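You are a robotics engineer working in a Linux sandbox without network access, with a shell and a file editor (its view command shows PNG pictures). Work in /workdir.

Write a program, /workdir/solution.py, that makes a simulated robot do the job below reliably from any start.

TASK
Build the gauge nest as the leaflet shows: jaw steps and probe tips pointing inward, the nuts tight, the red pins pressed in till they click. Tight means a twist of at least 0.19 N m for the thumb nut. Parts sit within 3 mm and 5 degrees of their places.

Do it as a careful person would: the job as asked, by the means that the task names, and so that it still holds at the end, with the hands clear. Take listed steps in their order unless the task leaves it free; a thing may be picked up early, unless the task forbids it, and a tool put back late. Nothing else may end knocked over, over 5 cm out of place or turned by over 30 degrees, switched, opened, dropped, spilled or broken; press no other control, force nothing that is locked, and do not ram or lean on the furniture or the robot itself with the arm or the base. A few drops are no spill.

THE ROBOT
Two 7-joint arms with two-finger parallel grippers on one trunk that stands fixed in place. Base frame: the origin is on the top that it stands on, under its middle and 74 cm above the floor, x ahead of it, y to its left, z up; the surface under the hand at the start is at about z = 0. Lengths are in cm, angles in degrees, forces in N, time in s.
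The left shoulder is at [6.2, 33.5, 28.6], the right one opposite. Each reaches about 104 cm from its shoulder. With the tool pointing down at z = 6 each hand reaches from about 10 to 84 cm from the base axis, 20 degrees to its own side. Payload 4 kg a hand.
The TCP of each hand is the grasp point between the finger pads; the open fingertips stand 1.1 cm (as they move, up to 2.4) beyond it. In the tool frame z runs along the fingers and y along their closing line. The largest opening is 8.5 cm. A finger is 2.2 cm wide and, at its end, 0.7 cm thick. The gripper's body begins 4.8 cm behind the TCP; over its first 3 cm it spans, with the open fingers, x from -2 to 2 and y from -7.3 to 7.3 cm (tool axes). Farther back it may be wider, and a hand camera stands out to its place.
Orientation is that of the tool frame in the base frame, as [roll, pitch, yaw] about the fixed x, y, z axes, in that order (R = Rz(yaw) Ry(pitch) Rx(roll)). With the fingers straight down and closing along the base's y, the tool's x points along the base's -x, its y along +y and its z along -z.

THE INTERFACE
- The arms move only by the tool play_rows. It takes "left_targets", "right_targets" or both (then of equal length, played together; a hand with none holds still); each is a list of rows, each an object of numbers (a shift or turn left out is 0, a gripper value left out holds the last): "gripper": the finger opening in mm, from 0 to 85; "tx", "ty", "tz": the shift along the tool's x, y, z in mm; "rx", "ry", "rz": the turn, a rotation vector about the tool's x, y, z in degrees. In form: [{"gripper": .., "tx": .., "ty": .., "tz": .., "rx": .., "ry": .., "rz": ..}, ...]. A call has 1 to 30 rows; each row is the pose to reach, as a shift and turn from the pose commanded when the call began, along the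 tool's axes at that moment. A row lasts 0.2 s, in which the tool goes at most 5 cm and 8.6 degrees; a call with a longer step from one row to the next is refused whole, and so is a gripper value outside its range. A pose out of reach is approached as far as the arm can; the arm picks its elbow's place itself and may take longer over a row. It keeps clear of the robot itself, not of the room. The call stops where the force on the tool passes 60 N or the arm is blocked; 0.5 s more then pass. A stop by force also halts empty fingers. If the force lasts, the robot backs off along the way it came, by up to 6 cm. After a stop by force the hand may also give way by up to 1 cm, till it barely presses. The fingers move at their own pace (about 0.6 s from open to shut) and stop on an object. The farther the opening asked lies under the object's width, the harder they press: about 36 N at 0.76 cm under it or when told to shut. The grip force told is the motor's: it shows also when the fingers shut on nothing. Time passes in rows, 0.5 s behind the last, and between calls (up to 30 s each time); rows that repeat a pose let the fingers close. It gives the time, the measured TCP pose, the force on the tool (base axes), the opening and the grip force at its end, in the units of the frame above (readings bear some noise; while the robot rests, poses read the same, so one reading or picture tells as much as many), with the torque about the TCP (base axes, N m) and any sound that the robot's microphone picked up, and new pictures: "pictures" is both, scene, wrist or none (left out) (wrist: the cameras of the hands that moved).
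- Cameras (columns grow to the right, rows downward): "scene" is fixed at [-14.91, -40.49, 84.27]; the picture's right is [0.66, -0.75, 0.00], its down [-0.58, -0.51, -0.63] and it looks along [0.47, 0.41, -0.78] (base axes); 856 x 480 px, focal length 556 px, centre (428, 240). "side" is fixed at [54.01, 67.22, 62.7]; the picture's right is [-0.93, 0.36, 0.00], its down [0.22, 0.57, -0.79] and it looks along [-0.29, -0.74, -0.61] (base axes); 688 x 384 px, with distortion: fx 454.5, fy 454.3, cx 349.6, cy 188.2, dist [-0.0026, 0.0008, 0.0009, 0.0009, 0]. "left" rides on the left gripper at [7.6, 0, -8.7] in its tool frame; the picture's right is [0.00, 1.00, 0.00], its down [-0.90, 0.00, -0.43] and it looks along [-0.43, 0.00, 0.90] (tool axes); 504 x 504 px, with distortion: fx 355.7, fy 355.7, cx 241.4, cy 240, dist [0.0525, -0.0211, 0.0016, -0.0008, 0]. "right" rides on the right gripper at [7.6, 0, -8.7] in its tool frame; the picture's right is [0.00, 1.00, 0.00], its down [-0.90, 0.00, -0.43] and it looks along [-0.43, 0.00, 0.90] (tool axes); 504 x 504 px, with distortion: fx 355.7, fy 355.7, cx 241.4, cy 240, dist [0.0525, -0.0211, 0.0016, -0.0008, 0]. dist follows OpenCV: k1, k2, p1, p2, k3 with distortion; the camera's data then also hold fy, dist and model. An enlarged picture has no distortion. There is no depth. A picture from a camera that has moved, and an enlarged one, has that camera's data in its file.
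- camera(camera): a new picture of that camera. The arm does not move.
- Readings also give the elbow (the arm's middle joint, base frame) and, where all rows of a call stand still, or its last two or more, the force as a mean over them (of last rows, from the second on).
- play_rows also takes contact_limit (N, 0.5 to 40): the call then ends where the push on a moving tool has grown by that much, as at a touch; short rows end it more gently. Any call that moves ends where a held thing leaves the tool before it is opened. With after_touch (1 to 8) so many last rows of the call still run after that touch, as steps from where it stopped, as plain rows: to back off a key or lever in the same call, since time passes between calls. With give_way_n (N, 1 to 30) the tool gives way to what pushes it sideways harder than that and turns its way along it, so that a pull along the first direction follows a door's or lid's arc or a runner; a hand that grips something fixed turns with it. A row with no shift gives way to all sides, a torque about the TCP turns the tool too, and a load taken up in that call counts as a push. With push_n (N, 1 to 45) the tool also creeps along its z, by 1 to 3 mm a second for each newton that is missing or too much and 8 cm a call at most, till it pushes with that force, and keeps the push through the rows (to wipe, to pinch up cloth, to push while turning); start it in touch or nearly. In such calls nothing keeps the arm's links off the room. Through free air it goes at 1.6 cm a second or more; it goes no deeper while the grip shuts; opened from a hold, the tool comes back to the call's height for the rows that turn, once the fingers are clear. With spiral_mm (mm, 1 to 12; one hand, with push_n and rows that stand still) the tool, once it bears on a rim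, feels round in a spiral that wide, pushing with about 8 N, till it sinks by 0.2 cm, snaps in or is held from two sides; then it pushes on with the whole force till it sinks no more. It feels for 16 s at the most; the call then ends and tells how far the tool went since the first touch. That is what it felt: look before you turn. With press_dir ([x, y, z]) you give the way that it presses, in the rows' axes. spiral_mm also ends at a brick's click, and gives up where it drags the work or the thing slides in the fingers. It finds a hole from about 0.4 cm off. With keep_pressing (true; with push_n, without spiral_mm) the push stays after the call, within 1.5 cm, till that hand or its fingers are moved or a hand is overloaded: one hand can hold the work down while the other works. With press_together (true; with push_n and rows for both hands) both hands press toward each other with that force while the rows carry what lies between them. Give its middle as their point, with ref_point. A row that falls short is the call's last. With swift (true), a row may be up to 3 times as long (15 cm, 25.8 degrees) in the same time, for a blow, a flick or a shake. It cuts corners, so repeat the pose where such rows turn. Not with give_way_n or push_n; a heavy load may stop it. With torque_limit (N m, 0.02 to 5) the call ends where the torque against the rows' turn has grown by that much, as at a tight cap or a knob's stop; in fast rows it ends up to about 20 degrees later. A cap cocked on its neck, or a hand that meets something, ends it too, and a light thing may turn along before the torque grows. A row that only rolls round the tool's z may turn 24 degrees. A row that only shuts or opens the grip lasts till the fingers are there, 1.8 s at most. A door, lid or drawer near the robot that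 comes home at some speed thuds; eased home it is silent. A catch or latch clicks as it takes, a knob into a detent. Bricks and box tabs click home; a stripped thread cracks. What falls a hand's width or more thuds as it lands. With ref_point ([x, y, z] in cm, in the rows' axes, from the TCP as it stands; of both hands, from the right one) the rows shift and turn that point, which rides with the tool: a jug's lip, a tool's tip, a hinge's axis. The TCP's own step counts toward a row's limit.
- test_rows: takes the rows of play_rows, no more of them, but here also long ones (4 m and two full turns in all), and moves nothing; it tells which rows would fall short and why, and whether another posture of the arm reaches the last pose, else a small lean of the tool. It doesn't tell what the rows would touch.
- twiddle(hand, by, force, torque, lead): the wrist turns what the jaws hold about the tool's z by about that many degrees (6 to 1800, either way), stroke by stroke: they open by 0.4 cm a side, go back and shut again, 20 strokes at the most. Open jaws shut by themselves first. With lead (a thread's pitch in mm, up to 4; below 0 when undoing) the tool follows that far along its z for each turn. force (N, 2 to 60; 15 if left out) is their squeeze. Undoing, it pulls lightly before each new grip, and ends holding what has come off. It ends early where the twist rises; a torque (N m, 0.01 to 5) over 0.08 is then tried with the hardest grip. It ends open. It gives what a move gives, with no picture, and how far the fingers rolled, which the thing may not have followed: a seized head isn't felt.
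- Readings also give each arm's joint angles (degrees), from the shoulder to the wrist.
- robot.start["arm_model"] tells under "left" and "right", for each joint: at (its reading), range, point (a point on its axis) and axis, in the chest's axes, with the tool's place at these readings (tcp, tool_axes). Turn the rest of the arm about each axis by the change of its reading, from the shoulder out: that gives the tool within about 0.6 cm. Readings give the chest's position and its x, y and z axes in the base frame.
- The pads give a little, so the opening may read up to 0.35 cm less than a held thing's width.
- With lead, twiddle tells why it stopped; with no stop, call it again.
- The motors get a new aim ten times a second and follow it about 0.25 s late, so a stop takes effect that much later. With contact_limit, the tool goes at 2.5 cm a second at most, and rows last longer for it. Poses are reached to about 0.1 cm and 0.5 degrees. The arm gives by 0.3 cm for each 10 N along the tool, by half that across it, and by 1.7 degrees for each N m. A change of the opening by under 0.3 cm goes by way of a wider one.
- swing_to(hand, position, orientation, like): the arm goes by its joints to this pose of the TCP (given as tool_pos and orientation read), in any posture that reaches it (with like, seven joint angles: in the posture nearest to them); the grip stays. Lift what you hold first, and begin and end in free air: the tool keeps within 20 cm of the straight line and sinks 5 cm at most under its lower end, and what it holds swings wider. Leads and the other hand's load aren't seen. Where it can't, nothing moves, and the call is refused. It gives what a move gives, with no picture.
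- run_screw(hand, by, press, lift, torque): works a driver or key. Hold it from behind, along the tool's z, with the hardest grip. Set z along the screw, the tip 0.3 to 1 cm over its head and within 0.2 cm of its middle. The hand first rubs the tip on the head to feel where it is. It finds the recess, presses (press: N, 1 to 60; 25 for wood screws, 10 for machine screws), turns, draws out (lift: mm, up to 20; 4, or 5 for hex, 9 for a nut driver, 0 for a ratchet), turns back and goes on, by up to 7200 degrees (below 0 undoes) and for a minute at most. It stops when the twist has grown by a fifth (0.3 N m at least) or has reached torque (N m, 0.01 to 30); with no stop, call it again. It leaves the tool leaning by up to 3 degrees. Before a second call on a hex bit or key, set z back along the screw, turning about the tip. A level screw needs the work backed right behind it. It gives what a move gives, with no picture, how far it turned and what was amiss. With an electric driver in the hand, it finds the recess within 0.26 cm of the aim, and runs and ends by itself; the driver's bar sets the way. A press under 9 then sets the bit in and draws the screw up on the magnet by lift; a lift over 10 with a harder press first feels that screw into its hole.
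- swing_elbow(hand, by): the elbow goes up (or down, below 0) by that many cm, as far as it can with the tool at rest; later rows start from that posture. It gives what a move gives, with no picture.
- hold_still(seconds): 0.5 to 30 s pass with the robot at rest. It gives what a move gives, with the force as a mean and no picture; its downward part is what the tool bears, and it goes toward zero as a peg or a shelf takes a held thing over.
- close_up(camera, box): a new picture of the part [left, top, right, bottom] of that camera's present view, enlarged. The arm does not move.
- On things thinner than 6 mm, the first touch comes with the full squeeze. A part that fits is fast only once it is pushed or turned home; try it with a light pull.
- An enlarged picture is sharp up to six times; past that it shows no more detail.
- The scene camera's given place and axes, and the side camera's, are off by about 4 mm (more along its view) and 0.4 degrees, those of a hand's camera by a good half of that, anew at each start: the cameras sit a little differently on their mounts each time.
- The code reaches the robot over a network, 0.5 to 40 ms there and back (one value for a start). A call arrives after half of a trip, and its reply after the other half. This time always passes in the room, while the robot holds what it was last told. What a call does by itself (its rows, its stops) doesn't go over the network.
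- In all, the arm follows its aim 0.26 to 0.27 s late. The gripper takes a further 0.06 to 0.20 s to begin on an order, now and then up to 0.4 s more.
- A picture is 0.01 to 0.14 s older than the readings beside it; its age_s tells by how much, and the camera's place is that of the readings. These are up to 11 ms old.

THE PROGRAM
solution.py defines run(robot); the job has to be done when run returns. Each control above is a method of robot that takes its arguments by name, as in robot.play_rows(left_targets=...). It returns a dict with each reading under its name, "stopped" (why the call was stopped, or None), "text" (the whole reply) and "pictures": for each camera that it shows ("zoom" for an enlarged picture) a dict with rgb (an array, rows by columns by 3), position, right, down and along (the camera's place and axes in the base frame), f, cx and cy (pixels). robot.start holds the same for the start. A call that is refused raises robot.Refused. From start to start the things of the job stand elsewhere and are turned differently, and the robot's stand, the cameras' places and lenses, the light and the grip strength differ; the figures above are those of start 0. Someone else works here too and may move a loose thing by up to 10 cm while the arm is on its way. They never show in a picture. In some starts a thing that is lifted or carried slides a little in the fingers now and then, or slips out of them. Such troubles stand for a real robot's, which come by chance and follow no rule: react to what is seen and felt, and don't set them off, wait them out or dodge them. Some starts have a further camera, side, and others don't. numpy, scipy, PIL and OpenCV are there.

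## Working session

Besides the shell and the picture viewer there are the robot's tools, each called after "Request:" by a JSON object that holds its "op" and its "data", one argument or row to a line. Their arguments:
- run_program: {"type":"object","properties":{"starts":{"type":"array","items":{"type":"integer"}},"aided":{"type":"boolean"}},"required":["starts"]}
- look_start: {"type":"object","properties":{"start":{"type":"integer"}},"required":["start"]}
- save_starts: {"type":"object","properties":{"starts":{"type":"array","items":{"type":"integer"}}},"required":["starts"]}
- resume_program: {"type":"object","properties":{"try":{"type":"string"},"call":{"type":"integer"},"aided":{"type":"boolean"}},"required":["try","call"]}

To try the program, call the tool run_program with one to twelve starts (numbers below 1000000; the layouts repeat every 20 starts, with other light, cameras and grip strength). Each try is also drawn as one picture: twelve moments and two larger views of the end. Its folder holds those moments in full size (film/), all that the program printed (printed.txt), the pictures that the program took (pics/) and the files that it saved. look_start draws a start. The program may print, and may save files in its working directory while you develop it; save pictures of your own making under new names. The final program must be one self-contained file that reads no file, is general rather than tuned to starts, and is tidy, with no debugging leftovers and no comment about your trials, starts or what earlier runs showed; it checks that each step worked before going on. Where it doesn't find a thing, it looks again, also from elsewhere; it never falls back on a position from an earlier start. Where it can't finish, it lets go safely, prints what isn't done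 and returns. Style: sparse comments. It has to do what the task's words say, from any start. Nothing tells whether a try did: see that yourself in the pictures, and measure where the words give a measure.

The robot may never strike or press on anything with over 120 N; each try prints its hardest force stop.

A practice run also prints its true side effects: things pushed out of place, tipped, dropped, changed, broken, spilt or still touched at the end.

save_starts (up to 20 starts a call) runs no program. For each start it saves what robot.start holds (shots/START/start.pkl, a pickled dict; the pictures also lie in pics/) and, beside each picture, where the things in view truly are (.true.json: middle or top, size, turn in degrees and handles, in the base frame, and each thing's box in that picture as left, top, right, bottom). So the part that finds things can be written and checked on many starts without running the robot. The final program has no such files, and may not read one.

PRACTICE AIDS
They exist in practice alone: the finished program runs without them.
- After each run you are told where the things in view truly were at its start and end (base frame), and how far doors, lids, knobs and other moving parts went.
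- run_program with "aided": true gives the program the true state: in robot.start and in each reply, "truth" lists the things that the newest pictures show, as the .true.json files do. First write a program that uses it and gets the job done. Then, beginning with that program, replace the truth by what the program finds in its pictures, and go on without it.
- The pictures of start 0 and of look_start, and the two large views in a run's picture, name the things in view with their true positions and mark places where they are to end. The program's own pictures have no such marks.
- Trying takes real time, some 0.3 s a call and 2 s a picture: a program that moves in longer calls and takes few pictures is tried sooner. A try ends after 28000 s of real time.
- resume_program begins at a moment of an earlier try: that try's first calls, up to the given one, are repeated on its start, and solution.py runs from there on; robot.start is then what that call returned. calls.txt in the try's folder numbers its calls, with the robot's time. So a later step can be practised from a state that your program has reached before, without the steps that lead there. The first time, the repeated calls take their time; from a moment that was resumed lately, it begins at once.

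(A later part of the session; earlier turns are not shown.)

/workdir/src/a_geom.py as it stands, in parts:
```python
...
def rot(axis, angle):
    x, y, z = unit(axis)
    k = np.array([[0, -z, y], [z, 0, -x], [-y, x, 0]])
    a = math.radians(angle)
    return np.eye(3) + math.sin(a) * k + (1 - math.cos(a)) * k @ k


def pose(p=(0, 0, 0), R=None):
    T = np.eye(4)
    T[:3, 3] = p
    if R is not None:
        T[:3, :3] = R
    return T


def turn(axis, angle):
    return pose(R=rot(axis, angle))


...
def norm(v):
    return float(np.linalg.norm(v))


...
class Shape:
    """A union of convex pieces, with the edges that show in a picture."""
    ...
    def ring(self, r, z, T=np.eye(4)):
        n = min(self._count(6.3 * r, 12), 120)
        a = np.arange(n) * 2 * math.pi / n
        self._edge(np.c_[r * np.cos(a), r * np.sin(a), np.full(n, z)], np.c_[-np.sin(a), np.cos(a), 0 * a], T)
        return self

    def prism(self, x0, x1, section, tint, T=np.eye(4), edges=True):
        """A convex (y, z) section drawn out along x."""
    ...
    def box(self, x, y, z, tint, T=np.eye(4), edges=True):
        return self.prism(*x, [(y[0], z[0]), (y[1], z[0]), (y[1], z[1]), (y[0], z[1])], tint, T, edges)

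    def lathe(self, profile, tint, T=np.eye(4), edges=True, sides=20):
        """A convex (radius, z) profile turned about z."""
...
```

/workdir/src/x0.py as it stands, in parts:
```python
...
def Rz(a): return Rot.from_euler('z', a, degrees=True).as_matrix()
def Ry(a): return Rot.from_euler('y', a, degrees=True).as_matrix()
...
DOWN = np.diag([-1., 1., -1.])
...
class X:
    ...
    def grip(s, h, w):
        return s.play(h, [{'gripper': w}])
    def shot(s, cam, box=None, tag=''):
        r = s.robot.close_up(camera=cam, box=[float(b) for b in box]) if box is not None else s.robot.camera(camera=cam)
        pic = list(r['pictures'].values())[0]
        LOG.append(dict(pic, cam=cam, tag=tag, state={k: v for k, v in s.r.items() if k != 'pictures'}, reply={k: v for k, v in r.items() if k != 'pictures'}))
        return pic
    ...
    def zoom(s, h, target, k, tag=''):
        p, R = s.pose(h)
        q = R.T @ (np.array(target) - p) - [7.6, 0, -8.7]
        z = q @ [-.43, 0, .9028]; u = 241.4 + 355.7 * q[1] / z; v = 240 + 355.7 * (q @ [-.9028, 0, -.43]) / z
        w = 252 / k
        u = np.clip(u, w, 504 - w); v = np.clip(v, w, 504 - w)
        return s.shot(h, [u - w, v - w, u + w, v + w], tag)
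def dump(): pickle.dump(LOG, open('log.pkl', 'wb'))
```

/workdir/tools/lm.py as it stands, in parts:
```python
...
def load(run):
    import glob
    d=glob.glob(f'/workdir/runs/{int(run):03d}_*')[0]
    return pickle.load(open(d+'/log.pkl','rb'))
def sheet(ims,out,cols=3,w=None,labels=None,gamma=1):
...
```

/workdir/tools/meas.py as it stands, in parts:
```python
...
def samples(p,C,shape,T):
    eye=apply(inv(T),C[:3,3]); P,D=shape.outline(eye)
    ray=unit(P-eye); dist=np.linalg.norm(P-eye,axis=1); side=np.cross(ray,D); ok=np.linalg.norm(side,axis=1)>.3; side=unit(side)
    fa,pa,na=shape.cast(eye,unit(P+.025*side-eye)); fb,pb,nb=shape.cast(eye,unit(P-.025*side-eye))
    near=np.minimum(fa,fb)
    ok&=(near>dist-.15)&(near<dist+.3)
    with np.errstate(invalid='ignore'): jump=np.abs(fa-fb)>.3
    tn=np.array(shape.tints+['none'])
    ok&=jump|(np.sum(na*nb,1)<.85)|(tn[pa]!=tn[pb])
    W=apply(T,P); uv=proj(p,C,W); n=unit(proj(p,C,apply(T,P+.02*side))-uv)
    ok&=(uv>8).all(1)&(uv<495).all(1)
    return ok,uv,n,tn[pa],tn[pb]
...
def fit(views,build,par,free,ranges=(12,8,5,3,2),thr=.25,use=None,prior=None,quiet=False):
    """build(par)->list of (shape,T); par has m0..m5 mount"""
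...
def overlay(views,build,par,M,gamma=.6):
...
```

```bash
cd /workdir; cat > /tmp/fp.py <<'EOF'
import sys; sys.path[:0]=['/workdir/tools']
from meas import *
L=load(5)
par=dict(px=0,x=33,y=18,yaw=0,zp=1.2,R=12,sr=11.2,sy=1.36,sz=4.0,so=.6,si=.36,a0=5.6,a1=6.4,b0=9,b1=9.45,c0=10,c1=11.75,wo=.97,wi=.65,wt=.75,zf=2.8,zw=3.8,zc=3.6,
 r0=3.85,r1=8.15,ro=1.5,ri=1.08,rt=1.2,rz=1.7,rc=1.5,st=6.4,stz=4.25,str=.3,stt=.2,stc=4.1,gr=.6,gz=3.05,gt=.45,gc=2.9,**{f'm{i}':0 for i in range(6)})
def build(q):
    globals().update(q)
    s=Shape(.3); s.lathe([(R,0),(R,zp)],'plate',edges=False,sides=90).ring(R,zp)
    s.lathe([(gr,zp),(gr,gc),(gt,gz)],'steel')
    for a in(0,120,240):
        T=turn(Z,a)
        for x0,x1 in((a0,a1),(b0,b1),(c0,c1)):
            s.box((x0,x1),(-wo,wo),(zp,zf),'black',T)
            for k in(-1,1): s.prism(x0,x1,[(k*wi,zf),(k*wo,zf),(k*wo,zw),(k*wt,zw),(k*wi,zc)],'black',T)
        s.lathe([(so,zp),(so,sz)],'black',T@pose([sr,sy,0]))
        T=turn(Z,a+60)
        for k in(-1,1): s.prism(r0,r1,[(k*ri,zp),(k*ro,zp),(k*ro,rz),(k*rt,rz),(k*ri,rc)],'black',T)
        s.lathe([(q['str'],zp),(q['str'],stc),(stt,stz)],'steel',T@pose([st,0,0]))
    return [(s,pose([x,y,0],rot(Z,yaw)))]
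V=[p for p in L if p['tag'].startswith('plate')]
blk=lambda a,b:((a=='black')^(b=='black'))
ms=[f'm{i}' for i in range(6)]
fit(V,build,par,['x','y','yaw']+ms,(8,4,3),use=blk)
V=[p for i,p in enumerate(L) if p['tag'].startswith(('plate','spigot','cradle120','stud60')) and i not in(20,28)]
obs,sp,M=fit(V,build,par,[k for k in par if k not in('si','px')],(8,5,3))
print([ (o[0]['tag'],round(float(np.median(np.abs(r))),2)) for o,r in zip(obs,sp)])
pickle.dump(par,open('/tmp/plate.pkl','wb'))
sheet(overlay([L[i] for i in(0,12,44,68,59,57)],build,par,M),'/workdir/v/a.png',3)
EOF
time python3 /tmp/fp.py
```

```text
8 3985 med 1.012
4 3939 med 0.868
3 3904 med 0.815
{'x': 32.923, 'y': 18.002, 'yaw': -0.417, 'm0': -0.059, 'm1': 0.098, 'm2': -0.073, 'm3': -0.067, 'm4': 0.131, 'm5': 0.206}
8 12507 med 1.041
5 12355 med 0.697
3 11951 med 0.553
{'x': 32.926, 'y': 18.014, 'yaw': 0.056, 'zp': 1.35, 'R': 11.8, 'sr': 10.772, 'sy': 1.241, 'sz': 4.191, 'so': 0.594, 'a0': 5.412, 'a1': 6.177, 'b0': 8.67, 'b1': 9.139, 'c0': 9.664, 'c1': 11.344, 'wo': 0.989, 'wi': 0.621, 'wt': 0.781, 'zf': 2.995, 'zw': 3.885, 'zc': 3.597, 'r0': 3.504, 'r1': 7.592, 'ro': 1.456, 'ri': 1.014, 'rt': 1.161, 'rz': 1.933, 'rc': 1.695, 'st': 6.236, 'stz': 4.358, 'str': 0.282, 'stt': 0.196, 'stc': 4.196, 'gr': 0.577, 'gz': 3.263, 'gt': 0.447, 'gc': 3.14, 'm0': -0.119, 'm1': 0.178, 'm2': 0.726, 'm3': 0.025, 'm4': 0.248, 'm5': -0.069}
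[('plate 0 0', 0.52), ('spigot 0 0', 1.12), ('stud60 0 0', 1.81), ('cradle120 0 0', 0.94), ('plate 0 25', 0.49), ('spigot 0 25', 0.94), ('stud60 0 25', 0.72), ('cradle120 0 25', 1.01), ('plate 60 25', 0.43), ('spigot 60 25', 1.33), ('stud60 60 25', 1.35), ('plate 60 -10', 0.52), ('spigot 60 -10', 0.56), ('stud60 60 -10', 0.58), ('plate 120 -10', 0.64), ('spigot 120 -10', 1.01), ('stud60 120 -10', 0.7), ('cradle120 120 -10', 0.84), ('plate 120 25', 0.41), ('spigot 120 25', 0.83), ('stud60 120 25', 0.73), ('cradle120 120 25', 0.82), ('plate 180 25', 0.39), ('spigot 180 25', 1.39), ('stud60 180 25', 1.15), ('cradle120 180 25', 0.75), ('plate 150 -25', 0.43), ('spigot 150 -25', 0.78), ('stud60 150 -25', 0.7), ('cradle120 150 -25', 0.62), ('plate 210 -25', 0.64), ('spigot 210 -25', 1.16), ('stud60 210 -25', 1.5), ('cradle120 210 -25', 1.58), ('plate 240 0', 0.34), ('spigot 240 0', 1.24), ('stud60 240 0', 0.61), ('cradle120 240 0', 0.81)]
real	1m8.317s
user	1m14.366s
sys	0m0.437s
```

View /workdir/v/a.png

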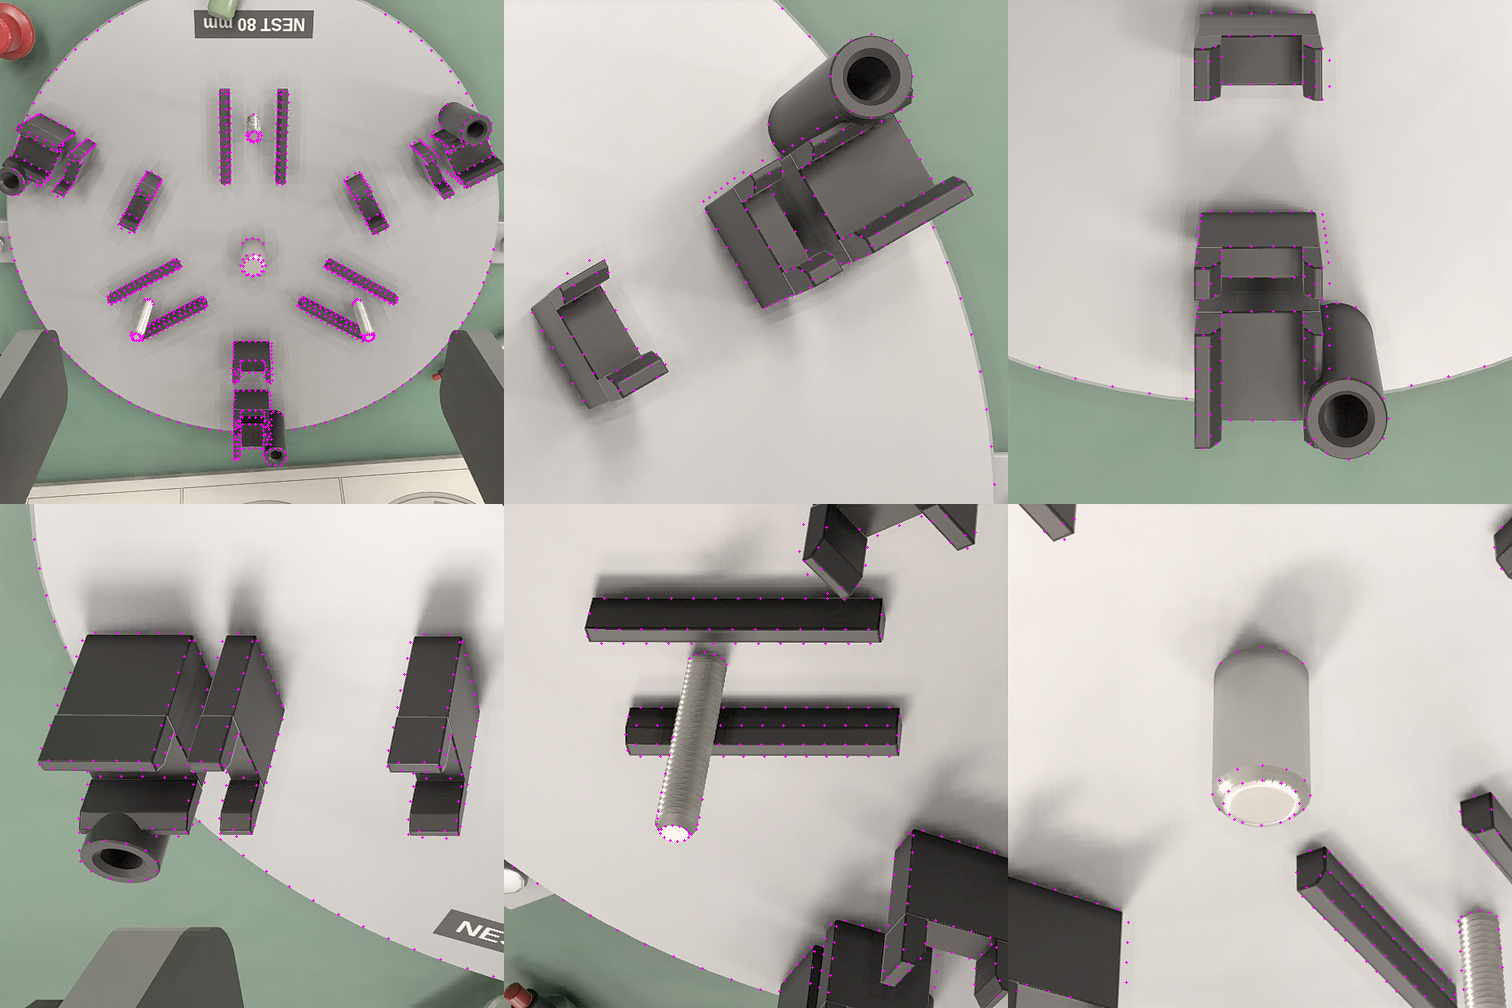

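```bash
cd /workdir; python3 - <<'EOF'
s=open('tools/meas.py').read()
s=s.replace("ok&=(near>dist-.15)&(near<dist+.3)","ok&=(np.maximum(fa,fb)>dist-.12)&(near<dist+.3)")
open('tools/meas.py','w').write(s)
s=open('/tmp/fp.py').read()
s=s[:s.index("V=[p for p in L if p['tag'].startswith('plate')]")]
s+='''
par=pickle.load(open('/tmp/plate.pkl','rb'))
k=1.03
for n in 'sr sy so a0 a1 b0 b1 c0 c1 wi wt r0 r1 ro ri rt st str stt gr gt'.split(): par[n]*=k
for n in 'sz zf zw zc rz rc stz stc gz gc'.split(): par[n]=(par[n]-1.35)*k+1.2
par.update(zp=1.2,R=12.15,m2=0,wo=.96,yaw=0)
L4=load(4)
blk=lambda a,b:((a=='black')^(b=='black'))
ms=[f'm{i}' for i in range(6)]
V=[p for p in L if p['tag'].startswith('plate')]+L4[1:]
fit(V,build,par,['x','y','yaw','R']+ms,(5,3),use=blk)
V=[p for i,p in enumerate(L) if p['tag'].startswith(('plate','spigot','cradle120','stud60')) and i not in(20,28)]+L4[1:]
obs,sp,M=fit(V,build,par,[k for k in par if k not in('si','zp')],(8,5,3,3))
print([ round(float(np.median(np.abs(r))),2) for o,r in zip(obs,sp)])
pickle.dump(par,open('/tmp/plate2.pkl','wb'))
sheet(overlay([L[i] for i in(12,44,57)],build,par,M),'/workdir/v/a.png',3)
'''
open('/tmp/fp2.py','w').write(s)
EOF
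time python3 /tmp/fp2.py
```

```text
5 11849 med 0.545
3 11782 med 0.521
{'x': 32.931, 'y': 18.004, 'yaw': -0.375, 'R': 12.093, 'm0': -0.059, 'm1': 0.071, 'm2': 0.062, 'm3': -0.105, 'm4': 0.134, 'm5': 0.225}
8 29641 med 0.915
5 29145 med 0.734
3 28206 med 0.579
3 28168 med 0.567
{'px': -0.266, 'x': 32.927, 'y': 18.008, 'yaw': -0.099, 'R': 12.11, 'sr': 10.997, 'sy': 1.259, 'sz': 4.202, 'so': 0.602, 'a0': 5.53, 'a1': 6.308, 'b0': 8.861, 'b1': 9.326, 'c0': 9.866, 'c1': 11.575, 'wo': 0.999, 'wi': 0.637, 'wt': 0.798, 'zf': 2.984, 'zw': 3.897, 'zc': 3.658, 'r0': 3.584, 'r1': 7.742, 'ro': 1.479, 'ri': 1.047, 'rt': 1.164, 'rz': 1.922, 'rc': 1.626, 'st': 6.365, 'stz': 4.389, 'str': 0.281, 'stt': 0.199, 'stc': 4.221, 'gr': 0.583, 'gz': 3.275, 'gt': 0.458, 'gc': 3.147, 'm0': -0.083, 'm1': 0.172, 'm2': 0.23, 'm3': 0.064, 'm4': 0.149, 'm5': 0.056}
[0.5, 1.47, 1.06, 1.04, 0.63, 1.72, 1.5, 1.33, 0.62, 1.29, 1.79, 0.53, 0.78, 0.81, 0.73, 1.39, 1.67, 1.02, 0.47, 0.75, 0.77, 0.82, 0.49, 1.09, 1.03, 1.38, 0.68, 1.15, 1.0, 0.82, 0.79, 1.41, 1.33, 1.76, 0.44, 0.9, 0.96, 0.93, 0.46, 0.46, 0.45, 0.54, 0.43, 0.41, 0.48, 0.64, 0.4, 0.51]
real	2m10.521s
user	2m16.995s
sys	0m0.786s
```

View /workdir/v/a.png

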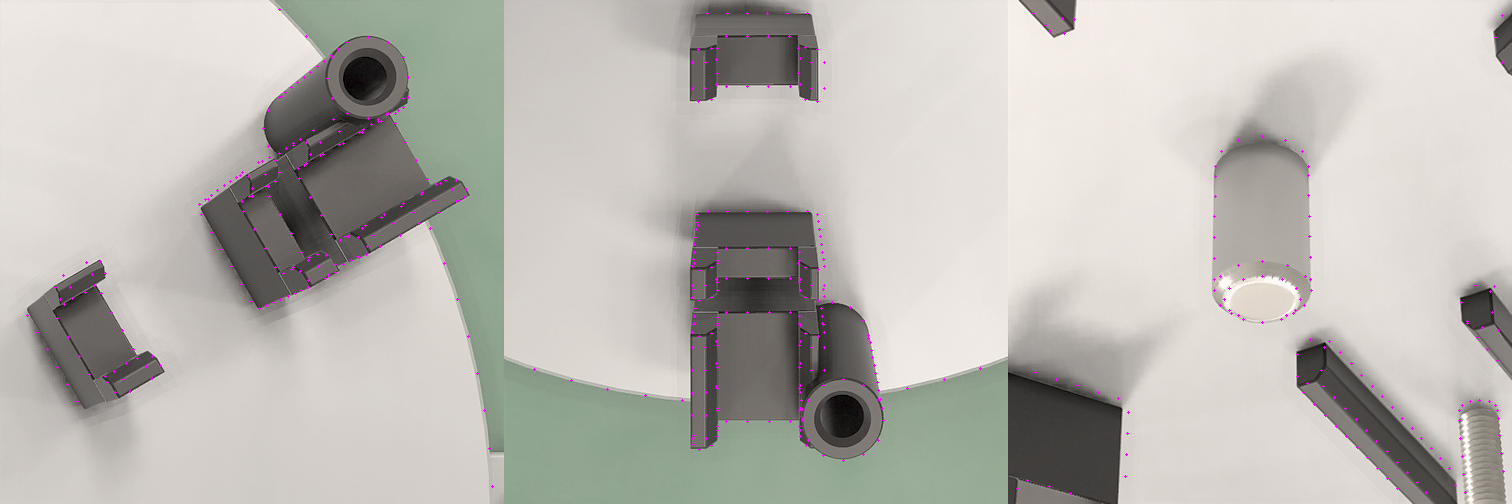

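```bash
cd /workdir; python3 - <<'EOF'
s=open('/tmp/fp.py').read()
s=s[:s.index("V=[p for p in L if p['tag'].startswith('plate')]")]
s=s.replace("(-wo,wo)","(-wo,wp)").replace("for k in(-1,1): s.prism(x0,x1,[(k*wi,zf),(k*wo,zf),(k*wo,zw),(k*wt,zw),(k*wi,zc)]","for k,w_,t_ in((-1,wo,wt),(1,wp,wu)): s.prism(x0,x1,[(k*wi,zf),(k*w_,zf),(k*w_,zw),(k*t_,zw),(k*wi,zc)]").replace(".ring(R,zp)",".ring(R,zr)")
s+='''
par=pickle.load(open('/tmp/plate2.pkl','rb'))
par.update(wp=.9,wu=.78,zr=1.2,zp=1.28,yaw=0)
L4=load(4)
V=[p for i,p in enumerate(L) if p['tag'].startswith(('plate','spigot','cradle120','stud60','cradle240')) and i not in(20,28)]+L4[2::2]
obs,sp,M=fit(V,build,par,[k for k in par if k not in('si',)],(6,4,3,2))
print([ round(float(np.median(np.abs(r))),2) for o,r in zip(obs,sp)])
pickle.dump(par,open('/tmp/plate3.pkl','wb'))
sheet(overlay([L[i] for i in(12,44,57)],build,par,M),'/workdir/v/a.png',3)
'''
open('/tmp/fp3.py','w').write(s)
EOF
time python3 /tmp/fp3.py
```

```text
6 23192 med 0.647
4 23037 med 0.558
3 22924 med 0.506
2 22527 med 0.463
{'px': -0.31, 'x': 32.93, 'y': 18.012, 'yaw': 0.293, 'zp': 1.356, 'R': 12.134, 'sr': 10.986, 'sy': 1.244, 'sz': 4.238, 'so': 0.61, 'a0': 5.522, 'a1': 6.305, 'b0': 8.844, 'b1': 9.323, 'c0': 9.855, 'c1': 11.567, 'wo': 1.029, 'wi': 0.633, 'wt': 0.799, 'zf': 3.03, 'zw': 3.929, 'zc': 3.68, 'r0': 3.582, 'r1': 7.743, 'ro': 1.487, 'ri': 1.041, 'rt': 1.19, 'rz': 1.952, 'rc': 1.706, 'st': 6.362, 'stz': 4.423, 'str': 0.285, 'stt': 0.196, 'stc': 4.253, 'gr': 0.589, 'gz': 3.295, 'gt': 0.46, 'gc': 3.175, 'm0': -0.114, 'm1': 0.194, 'm2': 0.205, 'm3': 0.076, 'm4': 0.203, 'm5': -0.271, 'wp': 0.908, 'wu': 0.79, 'zr': 1.173}
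[0.41, 0.98, 1.57, 0.62, 0.78, 0.41, 1.09, 0.76, 0.95, 0.7, 0.38, 0.77, 1.22, 0.82, 0.42, 1.18, 1.26, 0.79, 0.58, 0.84, 1.12, 1.44, 0.74, 0.37, 1.15, 0.3, 0.99, 0.72, 0.38, 0.77, 1.0, 0.67, 0.93, 0.36, 0.78, 0.67, 0.49, 0.66, 0.54, 1.23, 1.03, 1.28, 0.89, 0.28, 0.6, 0.78, 0.63, 0.59, 0.35, 0.4, 0.32, 0.46, 0.38]
real	2m5.488s
user	2m11.836s
sys	0m0.847s
```

```bash
cd /workdir; cat >> src/x0.py <<'EOF'

def ik(h, p, R):
    s = 1 if h == 'left' else -1
    S = np.array([6, 33*s, 28.6]); W = np.array(p) - 30.95 * R[:, 2] - S
    d = np.linalg.norm(W); az = math.degrees(math.atan2(W[1], W[0]))
    q4 = 180 - math.degrees(math.acos((42.1**2 + 31.4**2 - d*d) / (2*42.1*31.4)))
    q2 = 90 - math.degrees(math.asin(W[2]/d)) - math.degrees(math.acos((42.1**2 + d*d - 31.4**2) / (2*42.1*d)))
    M = (Rz(az) @ Ry(q2 + q4)).T @ R @ Rz(180)
    a, b, c = Rot.from_matrix(M).as_euler('ZYZ', degrees=True)
    if abs(a) > 90: a, b, c = a - 180*np.sign(a), -b, c - 180*np.sign(c)
    return [float(v) for v in (-s*az, q2, 0, q4, s*a, b, s*c)]
def swing(s, h, p, R):
    q = ik(h, p, R); t0 = s.r['t']; w0 = time.time()
    try:
        s.r = s.robot.swing_to(hand=h, position=[float(v) for v in p], orientation=[float(v) for v in Rot.from_matrix(R).as_euler('xyz', degrees=True)], like=q)
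    except s.robot.Refused as e:
        print('REFUSED', h, np.round(p,1), np.round(q), e); return
    p1, R1 = s.pose(h)
    print('swing', h, np.round(p, 1), 'err', np.round(p1 - p, 2), np.round(Rot.from_matrix(R1 @ R.T).as_rotvec(degrees=True), 2), np.round(q), s.r[h + '_joint angles'], 'dt %.1f wall %.1f' % (s.r['t'] - t0, time.time()-w0), s.r['stopped'])
X.swing = swing
def look(s, h, target, dist, R):
    s.swing(h, np.array(target) - R @ (np.array([7.6, 0, -8.7]) + np.array([-.43, 0, .9028]) * dist), R)
X.look = look
EOF
cat src/x0.py > solution.py; cat >> solution.py <<'EOF'
def run(robot):
    x = X(robot)
    x.swing('left', [30, 55, 25], Rz(-140) @ DOWN)
    print(x.r['text'][-400:])
    x.swing('right', [33, -15, 25], Rz(-90) @ DOWN)
    def views(h, P, items, vs, d=24):
        for yaw, tilt in vs:
            R = Rz(yaw) @ DOWN @ Ry(tilt)
            x.look(h, P, d, R)
            for n, (q, k) in items.items():
                x.zoom(h, q, k, f'{n} {yaw} {tilt}')
    views('right', [33, -16, 1], {'cone': ([27.3, -12.4, 2.6], 4), 'nut': ([37.8, -22.8, .9], 6), 'stand': ([40.5,-6.5,1.3], 2.3)}, [(-60, 0), (-90, -35), (-180, -35), (-150, 0), (-240, 10)], 26)
    sc = robot.start['pictures']['scene']
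    P = np.array([30, 5, 20.])
    v = P - sc['position']; v /= np.linalg.norm(v)
    z = np.array([0, 0, -1.]); z -= v * (v @ z); z /= np.linalg.norm(z)
    def side(tag, k):
        q = x.pose('right')[0] - z * (3 if k > 4 else 10) - sc['position']
        u = sc['cx'] + sc['f'] * (q @ sc['right']) / (q @ sc['along']); w = sc['cy'] + sc['f'] * (q @ sc['down']) / (q @ sc['along'])
        x.shot('scene', [u - 428/k, w - 240/k, u + 428/k, w + 240/k], tag)
    R = np.c_[v, np.cross(z, v), z]
    x.swing('right', P, R @ Rz(180))
    for w in (85, 45, 28, 15, 0):
        x.grip('right', w); x.r = robot.hold_still(seconds=0.5); print(x.r['right_gripper_width'], x.r['t'])
        x.shot('right', [0,0,504,504], f'fingers {w}')
        x.shot('right', [120,200,360,440], f'fingerz {w}')
        side(f'front {w}', 4.5)
    x.grip('right', 28)
    side('frontwide', 2.2)
    x.swing('right', P, R @ Rz(90))
    side('side', 4.5); side('sidewide', 2.2)
    dump()
EOF
```

```text
(no output)
```

Request:
{"op": "run_program", "data": {
  "starts": [7]
}}

```text
start 7: the program ran to its end; ended at 67 s after 53 calls; force stops 0; side effects: none; picture: runs/007_start7/film.png
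truly, at the start (base frame, cm): centring cone middle [27.3, -12.4, 2.6], turned -83.0 degrees; stepped jaw middle [52.3, -11.4, 0.9], turned -160.0 degrees; gauge probe middle [18.2, 17.9, 1.2], turned -18.0 degrees; stepped jaw middle [9.7, -3.7, 0.9], turned 82.0 degrees; gauge probe middle [25.4, 35.0, 0.8], turned 171.0 degrees; stepped jaw middle [19.9, 1.3, 0.9], turned -12.0 degrees; gauge probe middle [39.2, 32.1, 0.8], turned 125.0 degrees; thumb nut middle [40.3, 5.4, 0.9], turned 24.0 degrees; locking pin middle [26.7, 1.4, 1.5], turned -126.0 degrees; thumb nut middle [53.0, -23.1, 0.9], turned 43.0 degrees; locking pin middle [44.5, -3.2, 1.5], turned -164.0 degrees; thumb nut middle [37.8, -22.8, 0.9], turned -158.0 degrees; locking pin middle [22.9, 7.7, 1.5], turned -123.0 degrees; leaflet middle [59.2, 14.4, 13.3], turned -85.0 degrees; pin stand middle [40.5, -6.5, 1.3], turned -90.0 degrees; probe rest middle [38.0, 41.5, 1.3], turned -90.0 degrees
truly, at the end (base frame, cm): centring cone middle [27.3, -12.4, 2.6], turned -83.0 degrees; stepped jaw middle [52.3, -11.4, 0.9], turned -160.0 degrees; gauge probe middle [18.2, 17.9, 1.2], turned -18.0 degrees; stepped jaw middle [9.7, -3.7, 0.9], turned 82.0 degrees; gauge probe middle [25.4, 35.0, 0.8], turned 171.0 degrees; stepped jaw middle [19.9, 1.3, 0.9], turned -12.0 degrees; gauge probe middle [39.2, 32.1, 0.8], turned 125.0 degrees; thumb nut middle [40.3, 5.4, 0.9], turned 24.0 degrees; locking pin middle [26.7, 1.4, 1.5], turned -126.0 degrees; thumb nut middle [53.0, -23.1, 0.9], turned 43.0 degrees; locking pin middle [44.5, -3.2, 1.5], turned -164.0 degrees; thumb nut middle [37.8, -22.8, 0.9], turned -158.0 degrees; locking pin middle [22.9, 7.7, 1.5], turned -123.0 degrees;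 pin stand middle [40.5, -6.5, 1.3], turned -90.0 degrees; probe rest middle [38.0, 41.5, 1.3], turned -90.0 degrees; leaflet middle [59.2, 14.4, 13.3], turned -85.0 degrees
swing left [30 55 25] err [-0.05  0.01  0.03] [-0.21  0.09  0.2 ] [-43.   6.   0. 111.  -0.  63.   3.] [-47.4, 6.6, -5.1, 110.7, 0.6, 62.9, 1.9] dt 6.9 wall 4.0 None
70.41]
right_tool_pos: [36.7, -8.27, 35.19]
right_orientation: [180.0, 0.0, -180.0]
right_wrist_force: [0.0, -0.2, 0.5]
right_moment: [-0.02, 0.0, -0.01]
right_gripper_width: 8.5
right_grasp_force: 0.0
right_joint angles: [24.9, 12.2, -17.6, 85.1, 3.7, 83.3, 137.6]
right_elbow: [14.01, -29.79, 69.88]
chest position: [0.0, 0.01, 28.56]
chest axes: [[1.0, 0.0, 0.0], [0.0, 1.0, 0.0], [0.0, 0.0, 1.0]]
swing right [ 33 -15  25] err [0.   0.   0.03] [-0.1  0.2  0.2] [ 34.   6.   0. 111.  -0.  63.  56.] [31.3, 6.4, -2.3, 110.9, 0.2, 62.9, 56.5] dt 4.8 wall 3.8 None
swing right [ 31.2 -12.9  15.8] err [-0.08 -0.06 -0.01] [0.07 0.27 0.2 ] [ 39.  14.   0. 122.  -0.  44.  81.] [35.3, 14.5, -3.5, 121.6, 0.9, 44.1, 80.9] dt 2.0 wall 1.6 None
swing right [33.  -4.6 11. ] err [ 0.    0.01 -0.02] [ 0.   -0.08  0.26] [60. 46.  0. 86. 17. 79. 22.] [58.9, 46.2, -1.2, 86.6, 18.0, 79.0, 21.7] dt 3.8 wall 2.7 None
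swing right [ 44.4 -16.   11. ] err [-0.01 -0.03  0.02] [-0.16 -0.1   0.01] [ 17.  52.   0.  74. -10.  88. -14.] [17.0, 51.7, 0.4, 73.7, -9.6, 88.5, -13.5] dt 2.7 wall 2.0 None
swing right [ 36.1 -14.2  15.8] err [0.01 0.03 0.04] [ 0.09  0.05 -0.2 ] [ 32.  18.   0. 116.   0.  46.  -2.] [30.1, 17.9, -2.0, 116.2, 0.7, 45.9, -2.6] dt 3.0 wall 2.3 None
swing right [ 33.5 -16.8  16.2] err [-0.01  0.   -0.03] [ 0.12  0.19 -0.02] [  40.   15.    0.  122.   14.   46. -110.] [41.1, 14.5, 1.8, 121.6, 12.8, 46.3, -108.4] dt 6.2 wall 3.8 None
swing right [30.  5. 20.] err [-0.05  0.01  0.01] [-0.2   0.25 -0.14] [ 40.  14.   0. 130. -81.  27. 117.] [36.7, 14.4, -3.2, 130.0, -79.5, 26.6, 115.7] dt 12.2 wall 7.6 None
8.5 43.4
4.5 45.6
2.8 47.7
1.54 49.8
0.0 51.9
swing right [30.  5. 20.] err [-0.03  0.01 -0.01] [-0.21  0.12 -0.13] [  40.   14.    0.  130.  -81.   27. -153.] [41.5, 14.3, 2.4, 130.2, -80.2, 28.0, -153.7] dt 14.3 wall 10.0 None
```

```bash
cd /workdir; python3 tools/lm.py 7 'front (85|28|0)|wide|side' 2 0 0.55; cp v/a.png v/b.png;  python3 tools/lm.py 7 'cone (-90|-150)|nut (-90|-240)|stand -150|fingers (85|28)|fingerz 15' 4 440 0.7
```

```text
6
8
```

View /workdir/v/b.png

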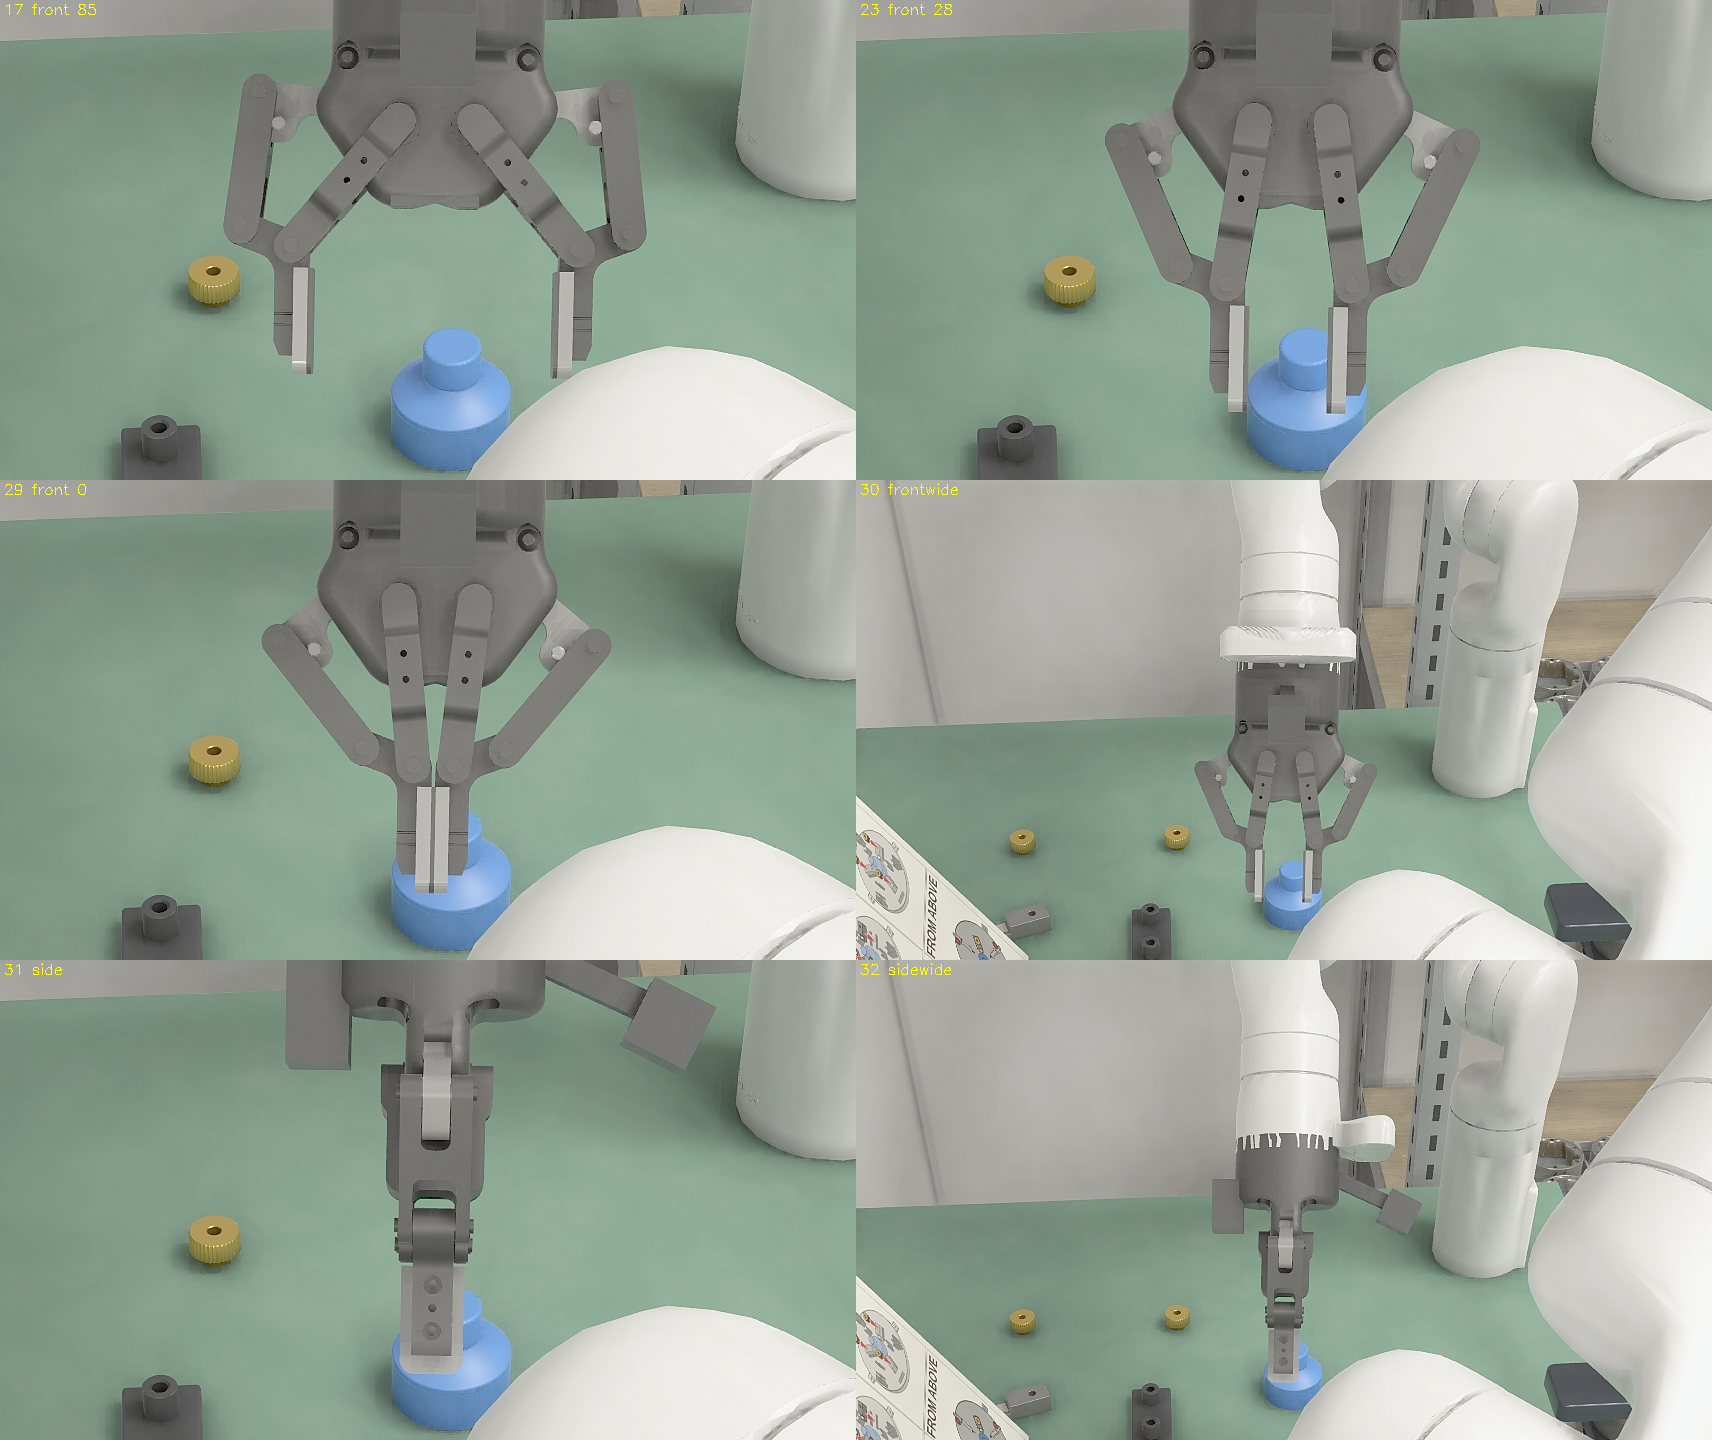

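View /workdir/v/a.png

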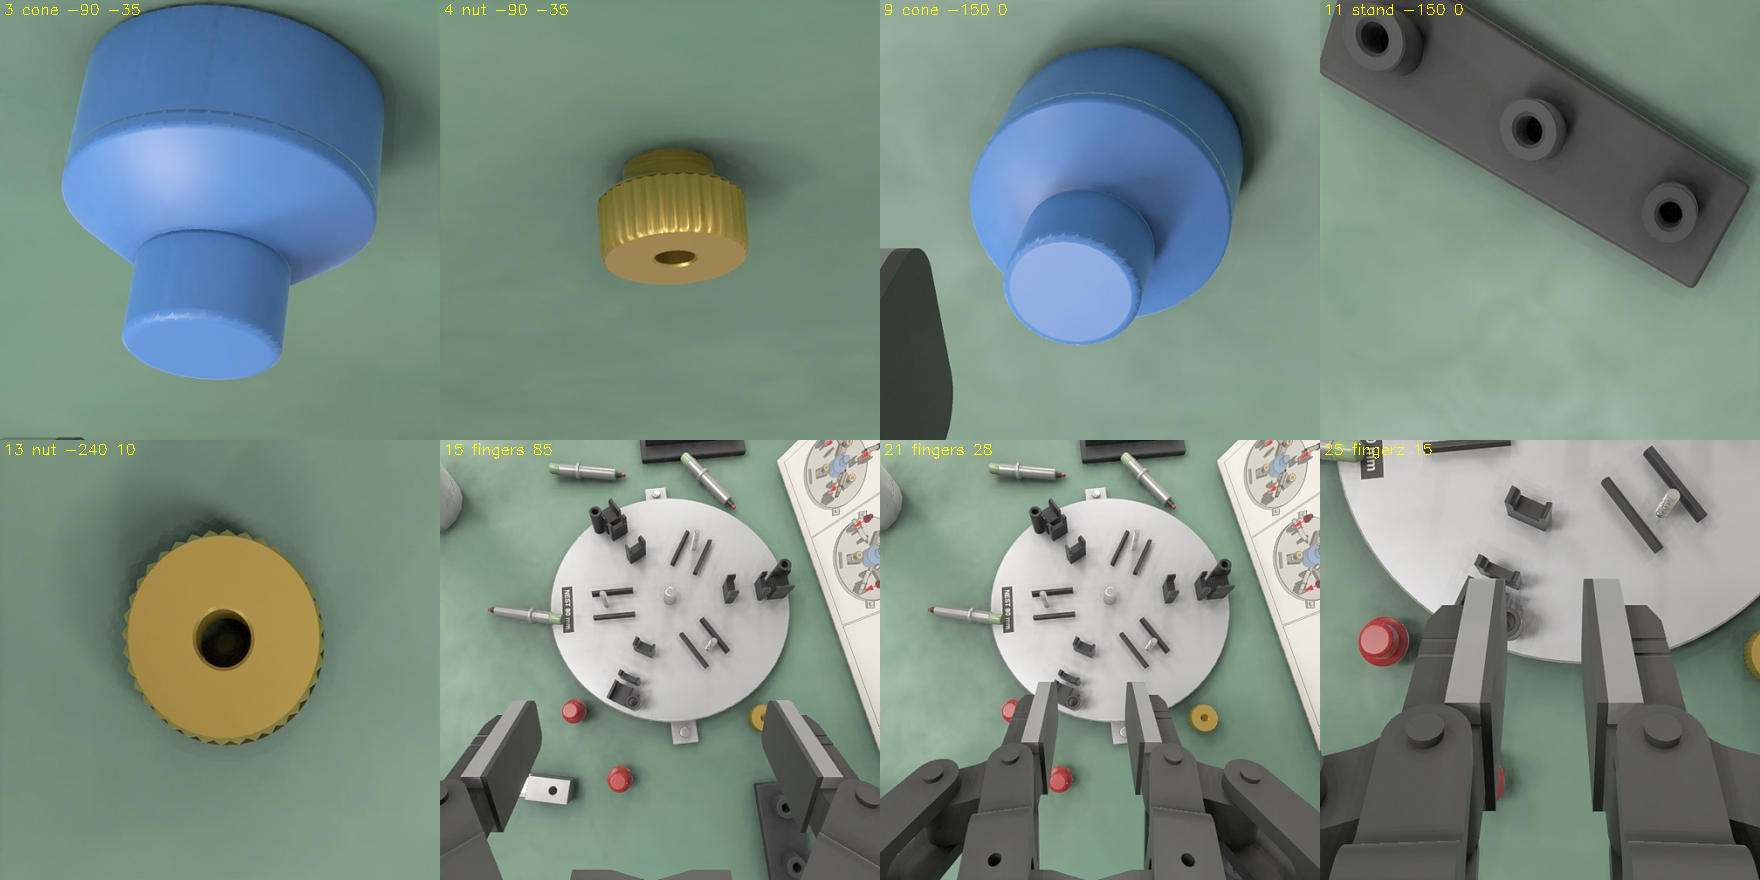

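```bash
cd /workdir; cat > /tmp/fq.py <<'EOF'
import sys; sys.path[:0]=['/workdir/tools']
from meas import *
L=load(6)
p0=pickle.load(open('/tmp/plate3.pkl','rb'))
base={k:p0[k] for k in [f'm{i}' for i in range(6)]+['px']}
ims=[]
def P6(q): return pose([q['x'],q['y'],q['z']],rot(Z,q['yaw'])@rot(Y,q['pitch']))
def probe(q):
    globals().update(q); s=Shape(.15); T=turn(Y,90)
    s.lathe([(rb-.05,b0),(rb,b0+.05),(rb,b1-.05),(rb-.05,b1)],'steel',T)
    s.lathe([(rc-.08,c0),(rc,c0+.08),(rc,c1-.08),(rc-.08,c1)],'steel',T)
    s.lathe([(g0,e0),(g1,e0+ec),(g2,b0)],'green',T)
    s.lathe([(n0,b1),(n1,t0)],'black',T)
    s.lathe([(rt,t0),(rt,t1),(.05,t2)],'red',T)
    return [(s,P6(q))]
par=dict(base,x=25.35,y=35,z=.9,yaw=-9,pitch=2,rb=.6,b0=-3.25,b1=3.25,rc=.85,c0=-1.3,c1=-.9,g0=.4,g1=.55,g2=.58,e0=-4.4,ec=.2,n0=.38,n1=.3,t0=3.95,rt=.2,t1=4.3,t2=4.4)
V=[p for p in L if p['tag'].startswith('probe')]
fit([p for p in V if p['tag'].startswith('probe ')],probe,par,['x','y','z','yaw','pitch'],(16,10,6),quiet=True)
o,sp,M=fit(V,probe,par,[k for k in par if k not in base and k!='e0'],(14,9,6,4,3),quiet=True)
ims+=overlay([L[5],L[6]],probe,par,M)
def jaw(q):
    globals().update(q); s=Shape(.15)
    s.box((-2.4,xs),(-w,w),(0,h),'jaw'); s.box((xs,xe),(-w2,w2),(0,hs),'jaw'); s.ring(rh,h,pose([xh,0,0]))
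    return [(s,P6(q))]
par=dict(base,x=19.85,y=1.3,z=0.12,yaw=168,pitch=0,xs=1.6,xe=2.4,w=1,w2=1,h=1.8,hs=1.2,rh=.4,xh=-.6)
V=[p for p in L if p['tag'].startswith('jaw')]
fit(V,jaw,par,['x','y','z','yaw'],(20,12,6),quiet=True)
o,sp,M=fit(V,jaw,par,[k for k in par if k not in base and k!='pitch'],(20,14,9,6,4,3),quiet=True)
ims+=overlay([L[20],L[24]],jaw,par,M)
def pin(q):
    globals().update(q); s=Shape(.1)
    s.lathe([(rs-.1,0),(rs,.12),(rs,f0)],'steel'); s.lathe([(rf-.04,f0),(rf,f0+.04),(rf,f1-.04),(rf-.04,f1)],'red'); s.lathe([(rh,f1),(rh,h1),(rt,h)],'red')
    return [(s,P6(q))]
par=dict(base,x=26.65,y=1.4,z=0.12,yaw=0,pitch=0,rs=.3,f0=1.4,f1=1.75,rf=1.1,rh=.72,h1=2.88,rt=.62,h=3)
V=[p for p in L if p['tag'].startswith('pin')]
fit(V,pin,par,['x','y','z'],(20,12,6),quiet=True)
o,sp,M=fit(V,pin,par,[k for k in par if k not in base and k not in('pitch','yaw','h')],(14,9,6,4,3),quiet=True)
ims+=overlay([L[25]],pin,par,M)
L=load(7)
def cn(q):
    globals().update(q); s=Shape(.2); n=Shape(.1)
    s.lathe([(rb,0),(rb,z1),(rk+.02,z2)],'blue',sides=40); s.lathe([(rk,z2),(rk,z3),(rt,z4)],'blue')
    n.lathe([(ru,0),(ru,n1)],'y'); n.lathe([(rn,n1),(rn,n2)],'y'); n.ring(rh,n2)
    return [(s,pose([x,y,z])),(n,pose([x2,y2,z]))]
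par=dict({f'm{i}':0 for i in range(6)},px=-.3,x=27.3,y=-12.4,z=0,x2=37.8,y2=-22.8,rb=2.7,z1=2.4,rk=1.25,z2=3.5,z3=5.05,rt=1.1,z4=5.2,ru=.8,n1=.7,rn=1.23,n2=1.7,rh=.37)
V=[p for p in L if p['tag'].startswith(('cone','nut'))]
for p in V: p['only']=int(p['tag'].startswith('nut'))
fit(V,cn,par,['x','y','x2','y2','m0','m1','m3','m4'],(30,20,12,6),quiet=True)
o,sp,M=fit(V,cn,par,[k for k in par if k not in ('px','z','rb')],(20,14,9,6,4,3),quiet=True)
ims+=overlay([L[3],L[4],L[13]],cn,par,M)
sheet(ims,'/workdir/v/a.png',4)
EOF
time python3 /tmp/fq.py
```

```text
{'x': 25.335, 'y': 34.953, 'z': 0.89, 'yaw': -8.872, 'pitch': 3.192}
{'x': 25.379, 'y': 34.943, 'z': 0.902, 'yaw': -8.723, 'pitch': 3.488, 'rb': 0.597, 'b0': -3.225, 'b1': 3.155, 'rc': 0.835, 'c0': -1.317, 'c1': -0.931, 'g0': 0.429, 'g1': 0.532, 'g2': 0.549, 'ec': 0.015, 'n0': 0.335, 'n1': 0.291, 't0': 3.847, 'rt': 0.189, 't1': 4.251, 't2': 4.322}
{'x': 19.826, 'y': 1.253, 'z': 0.138, 'yaw': 168.929}
{'x': 19.838, 'y': 1.275, 'z': 0.134, 'yaw': 168.449, 'xs': 1.262, 'xe': 2.306, 'w': 0.966, 'w2': 0.969, 'h': 1.822, 'hs': 0.991, 'rh': 0.4, 'xh': -0.6}
{'x': 26.643, 'y': 1.423, 'z': 0.046}
{'x': 26.642, 'y': 1.42, 'z': 0.071, 'rs': 0.245, 'f0': 1.366, 'f1': 1.707, 'rf': 1.094, 'rh': 0.739, 'h1': 2.991, 'rt': 0.739}
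{'x': 27.254, 'y': -12.39, 'x2': 37.963, 'y2': -22.807, 'm0': -0.382, 'm1': -0.29, 'm3': -0.602, 'm4': 0.603}
{'m0': -0.099, 'm1': -0.086, 'm2': 0.003, 'm3': -0.257, 'm4': -0.002, 'm5': -0.019, 'x': 27.301, 'y': -12.373, 'x2': 37.892, 'y2': -22.82, 'z1': 2.578, 'rk': 1.295, 'z2': 3.653, 'z3': 5.193, 'rt': 1.195, 'z4': 5.282, 'ru': 0.721, 'n1': 0.65, 'rn': 1.183, 'n2': 1.731, 'rh': 0.37}
real	0m25.449s
user	0m31.868s
sys	0m0.371s
```

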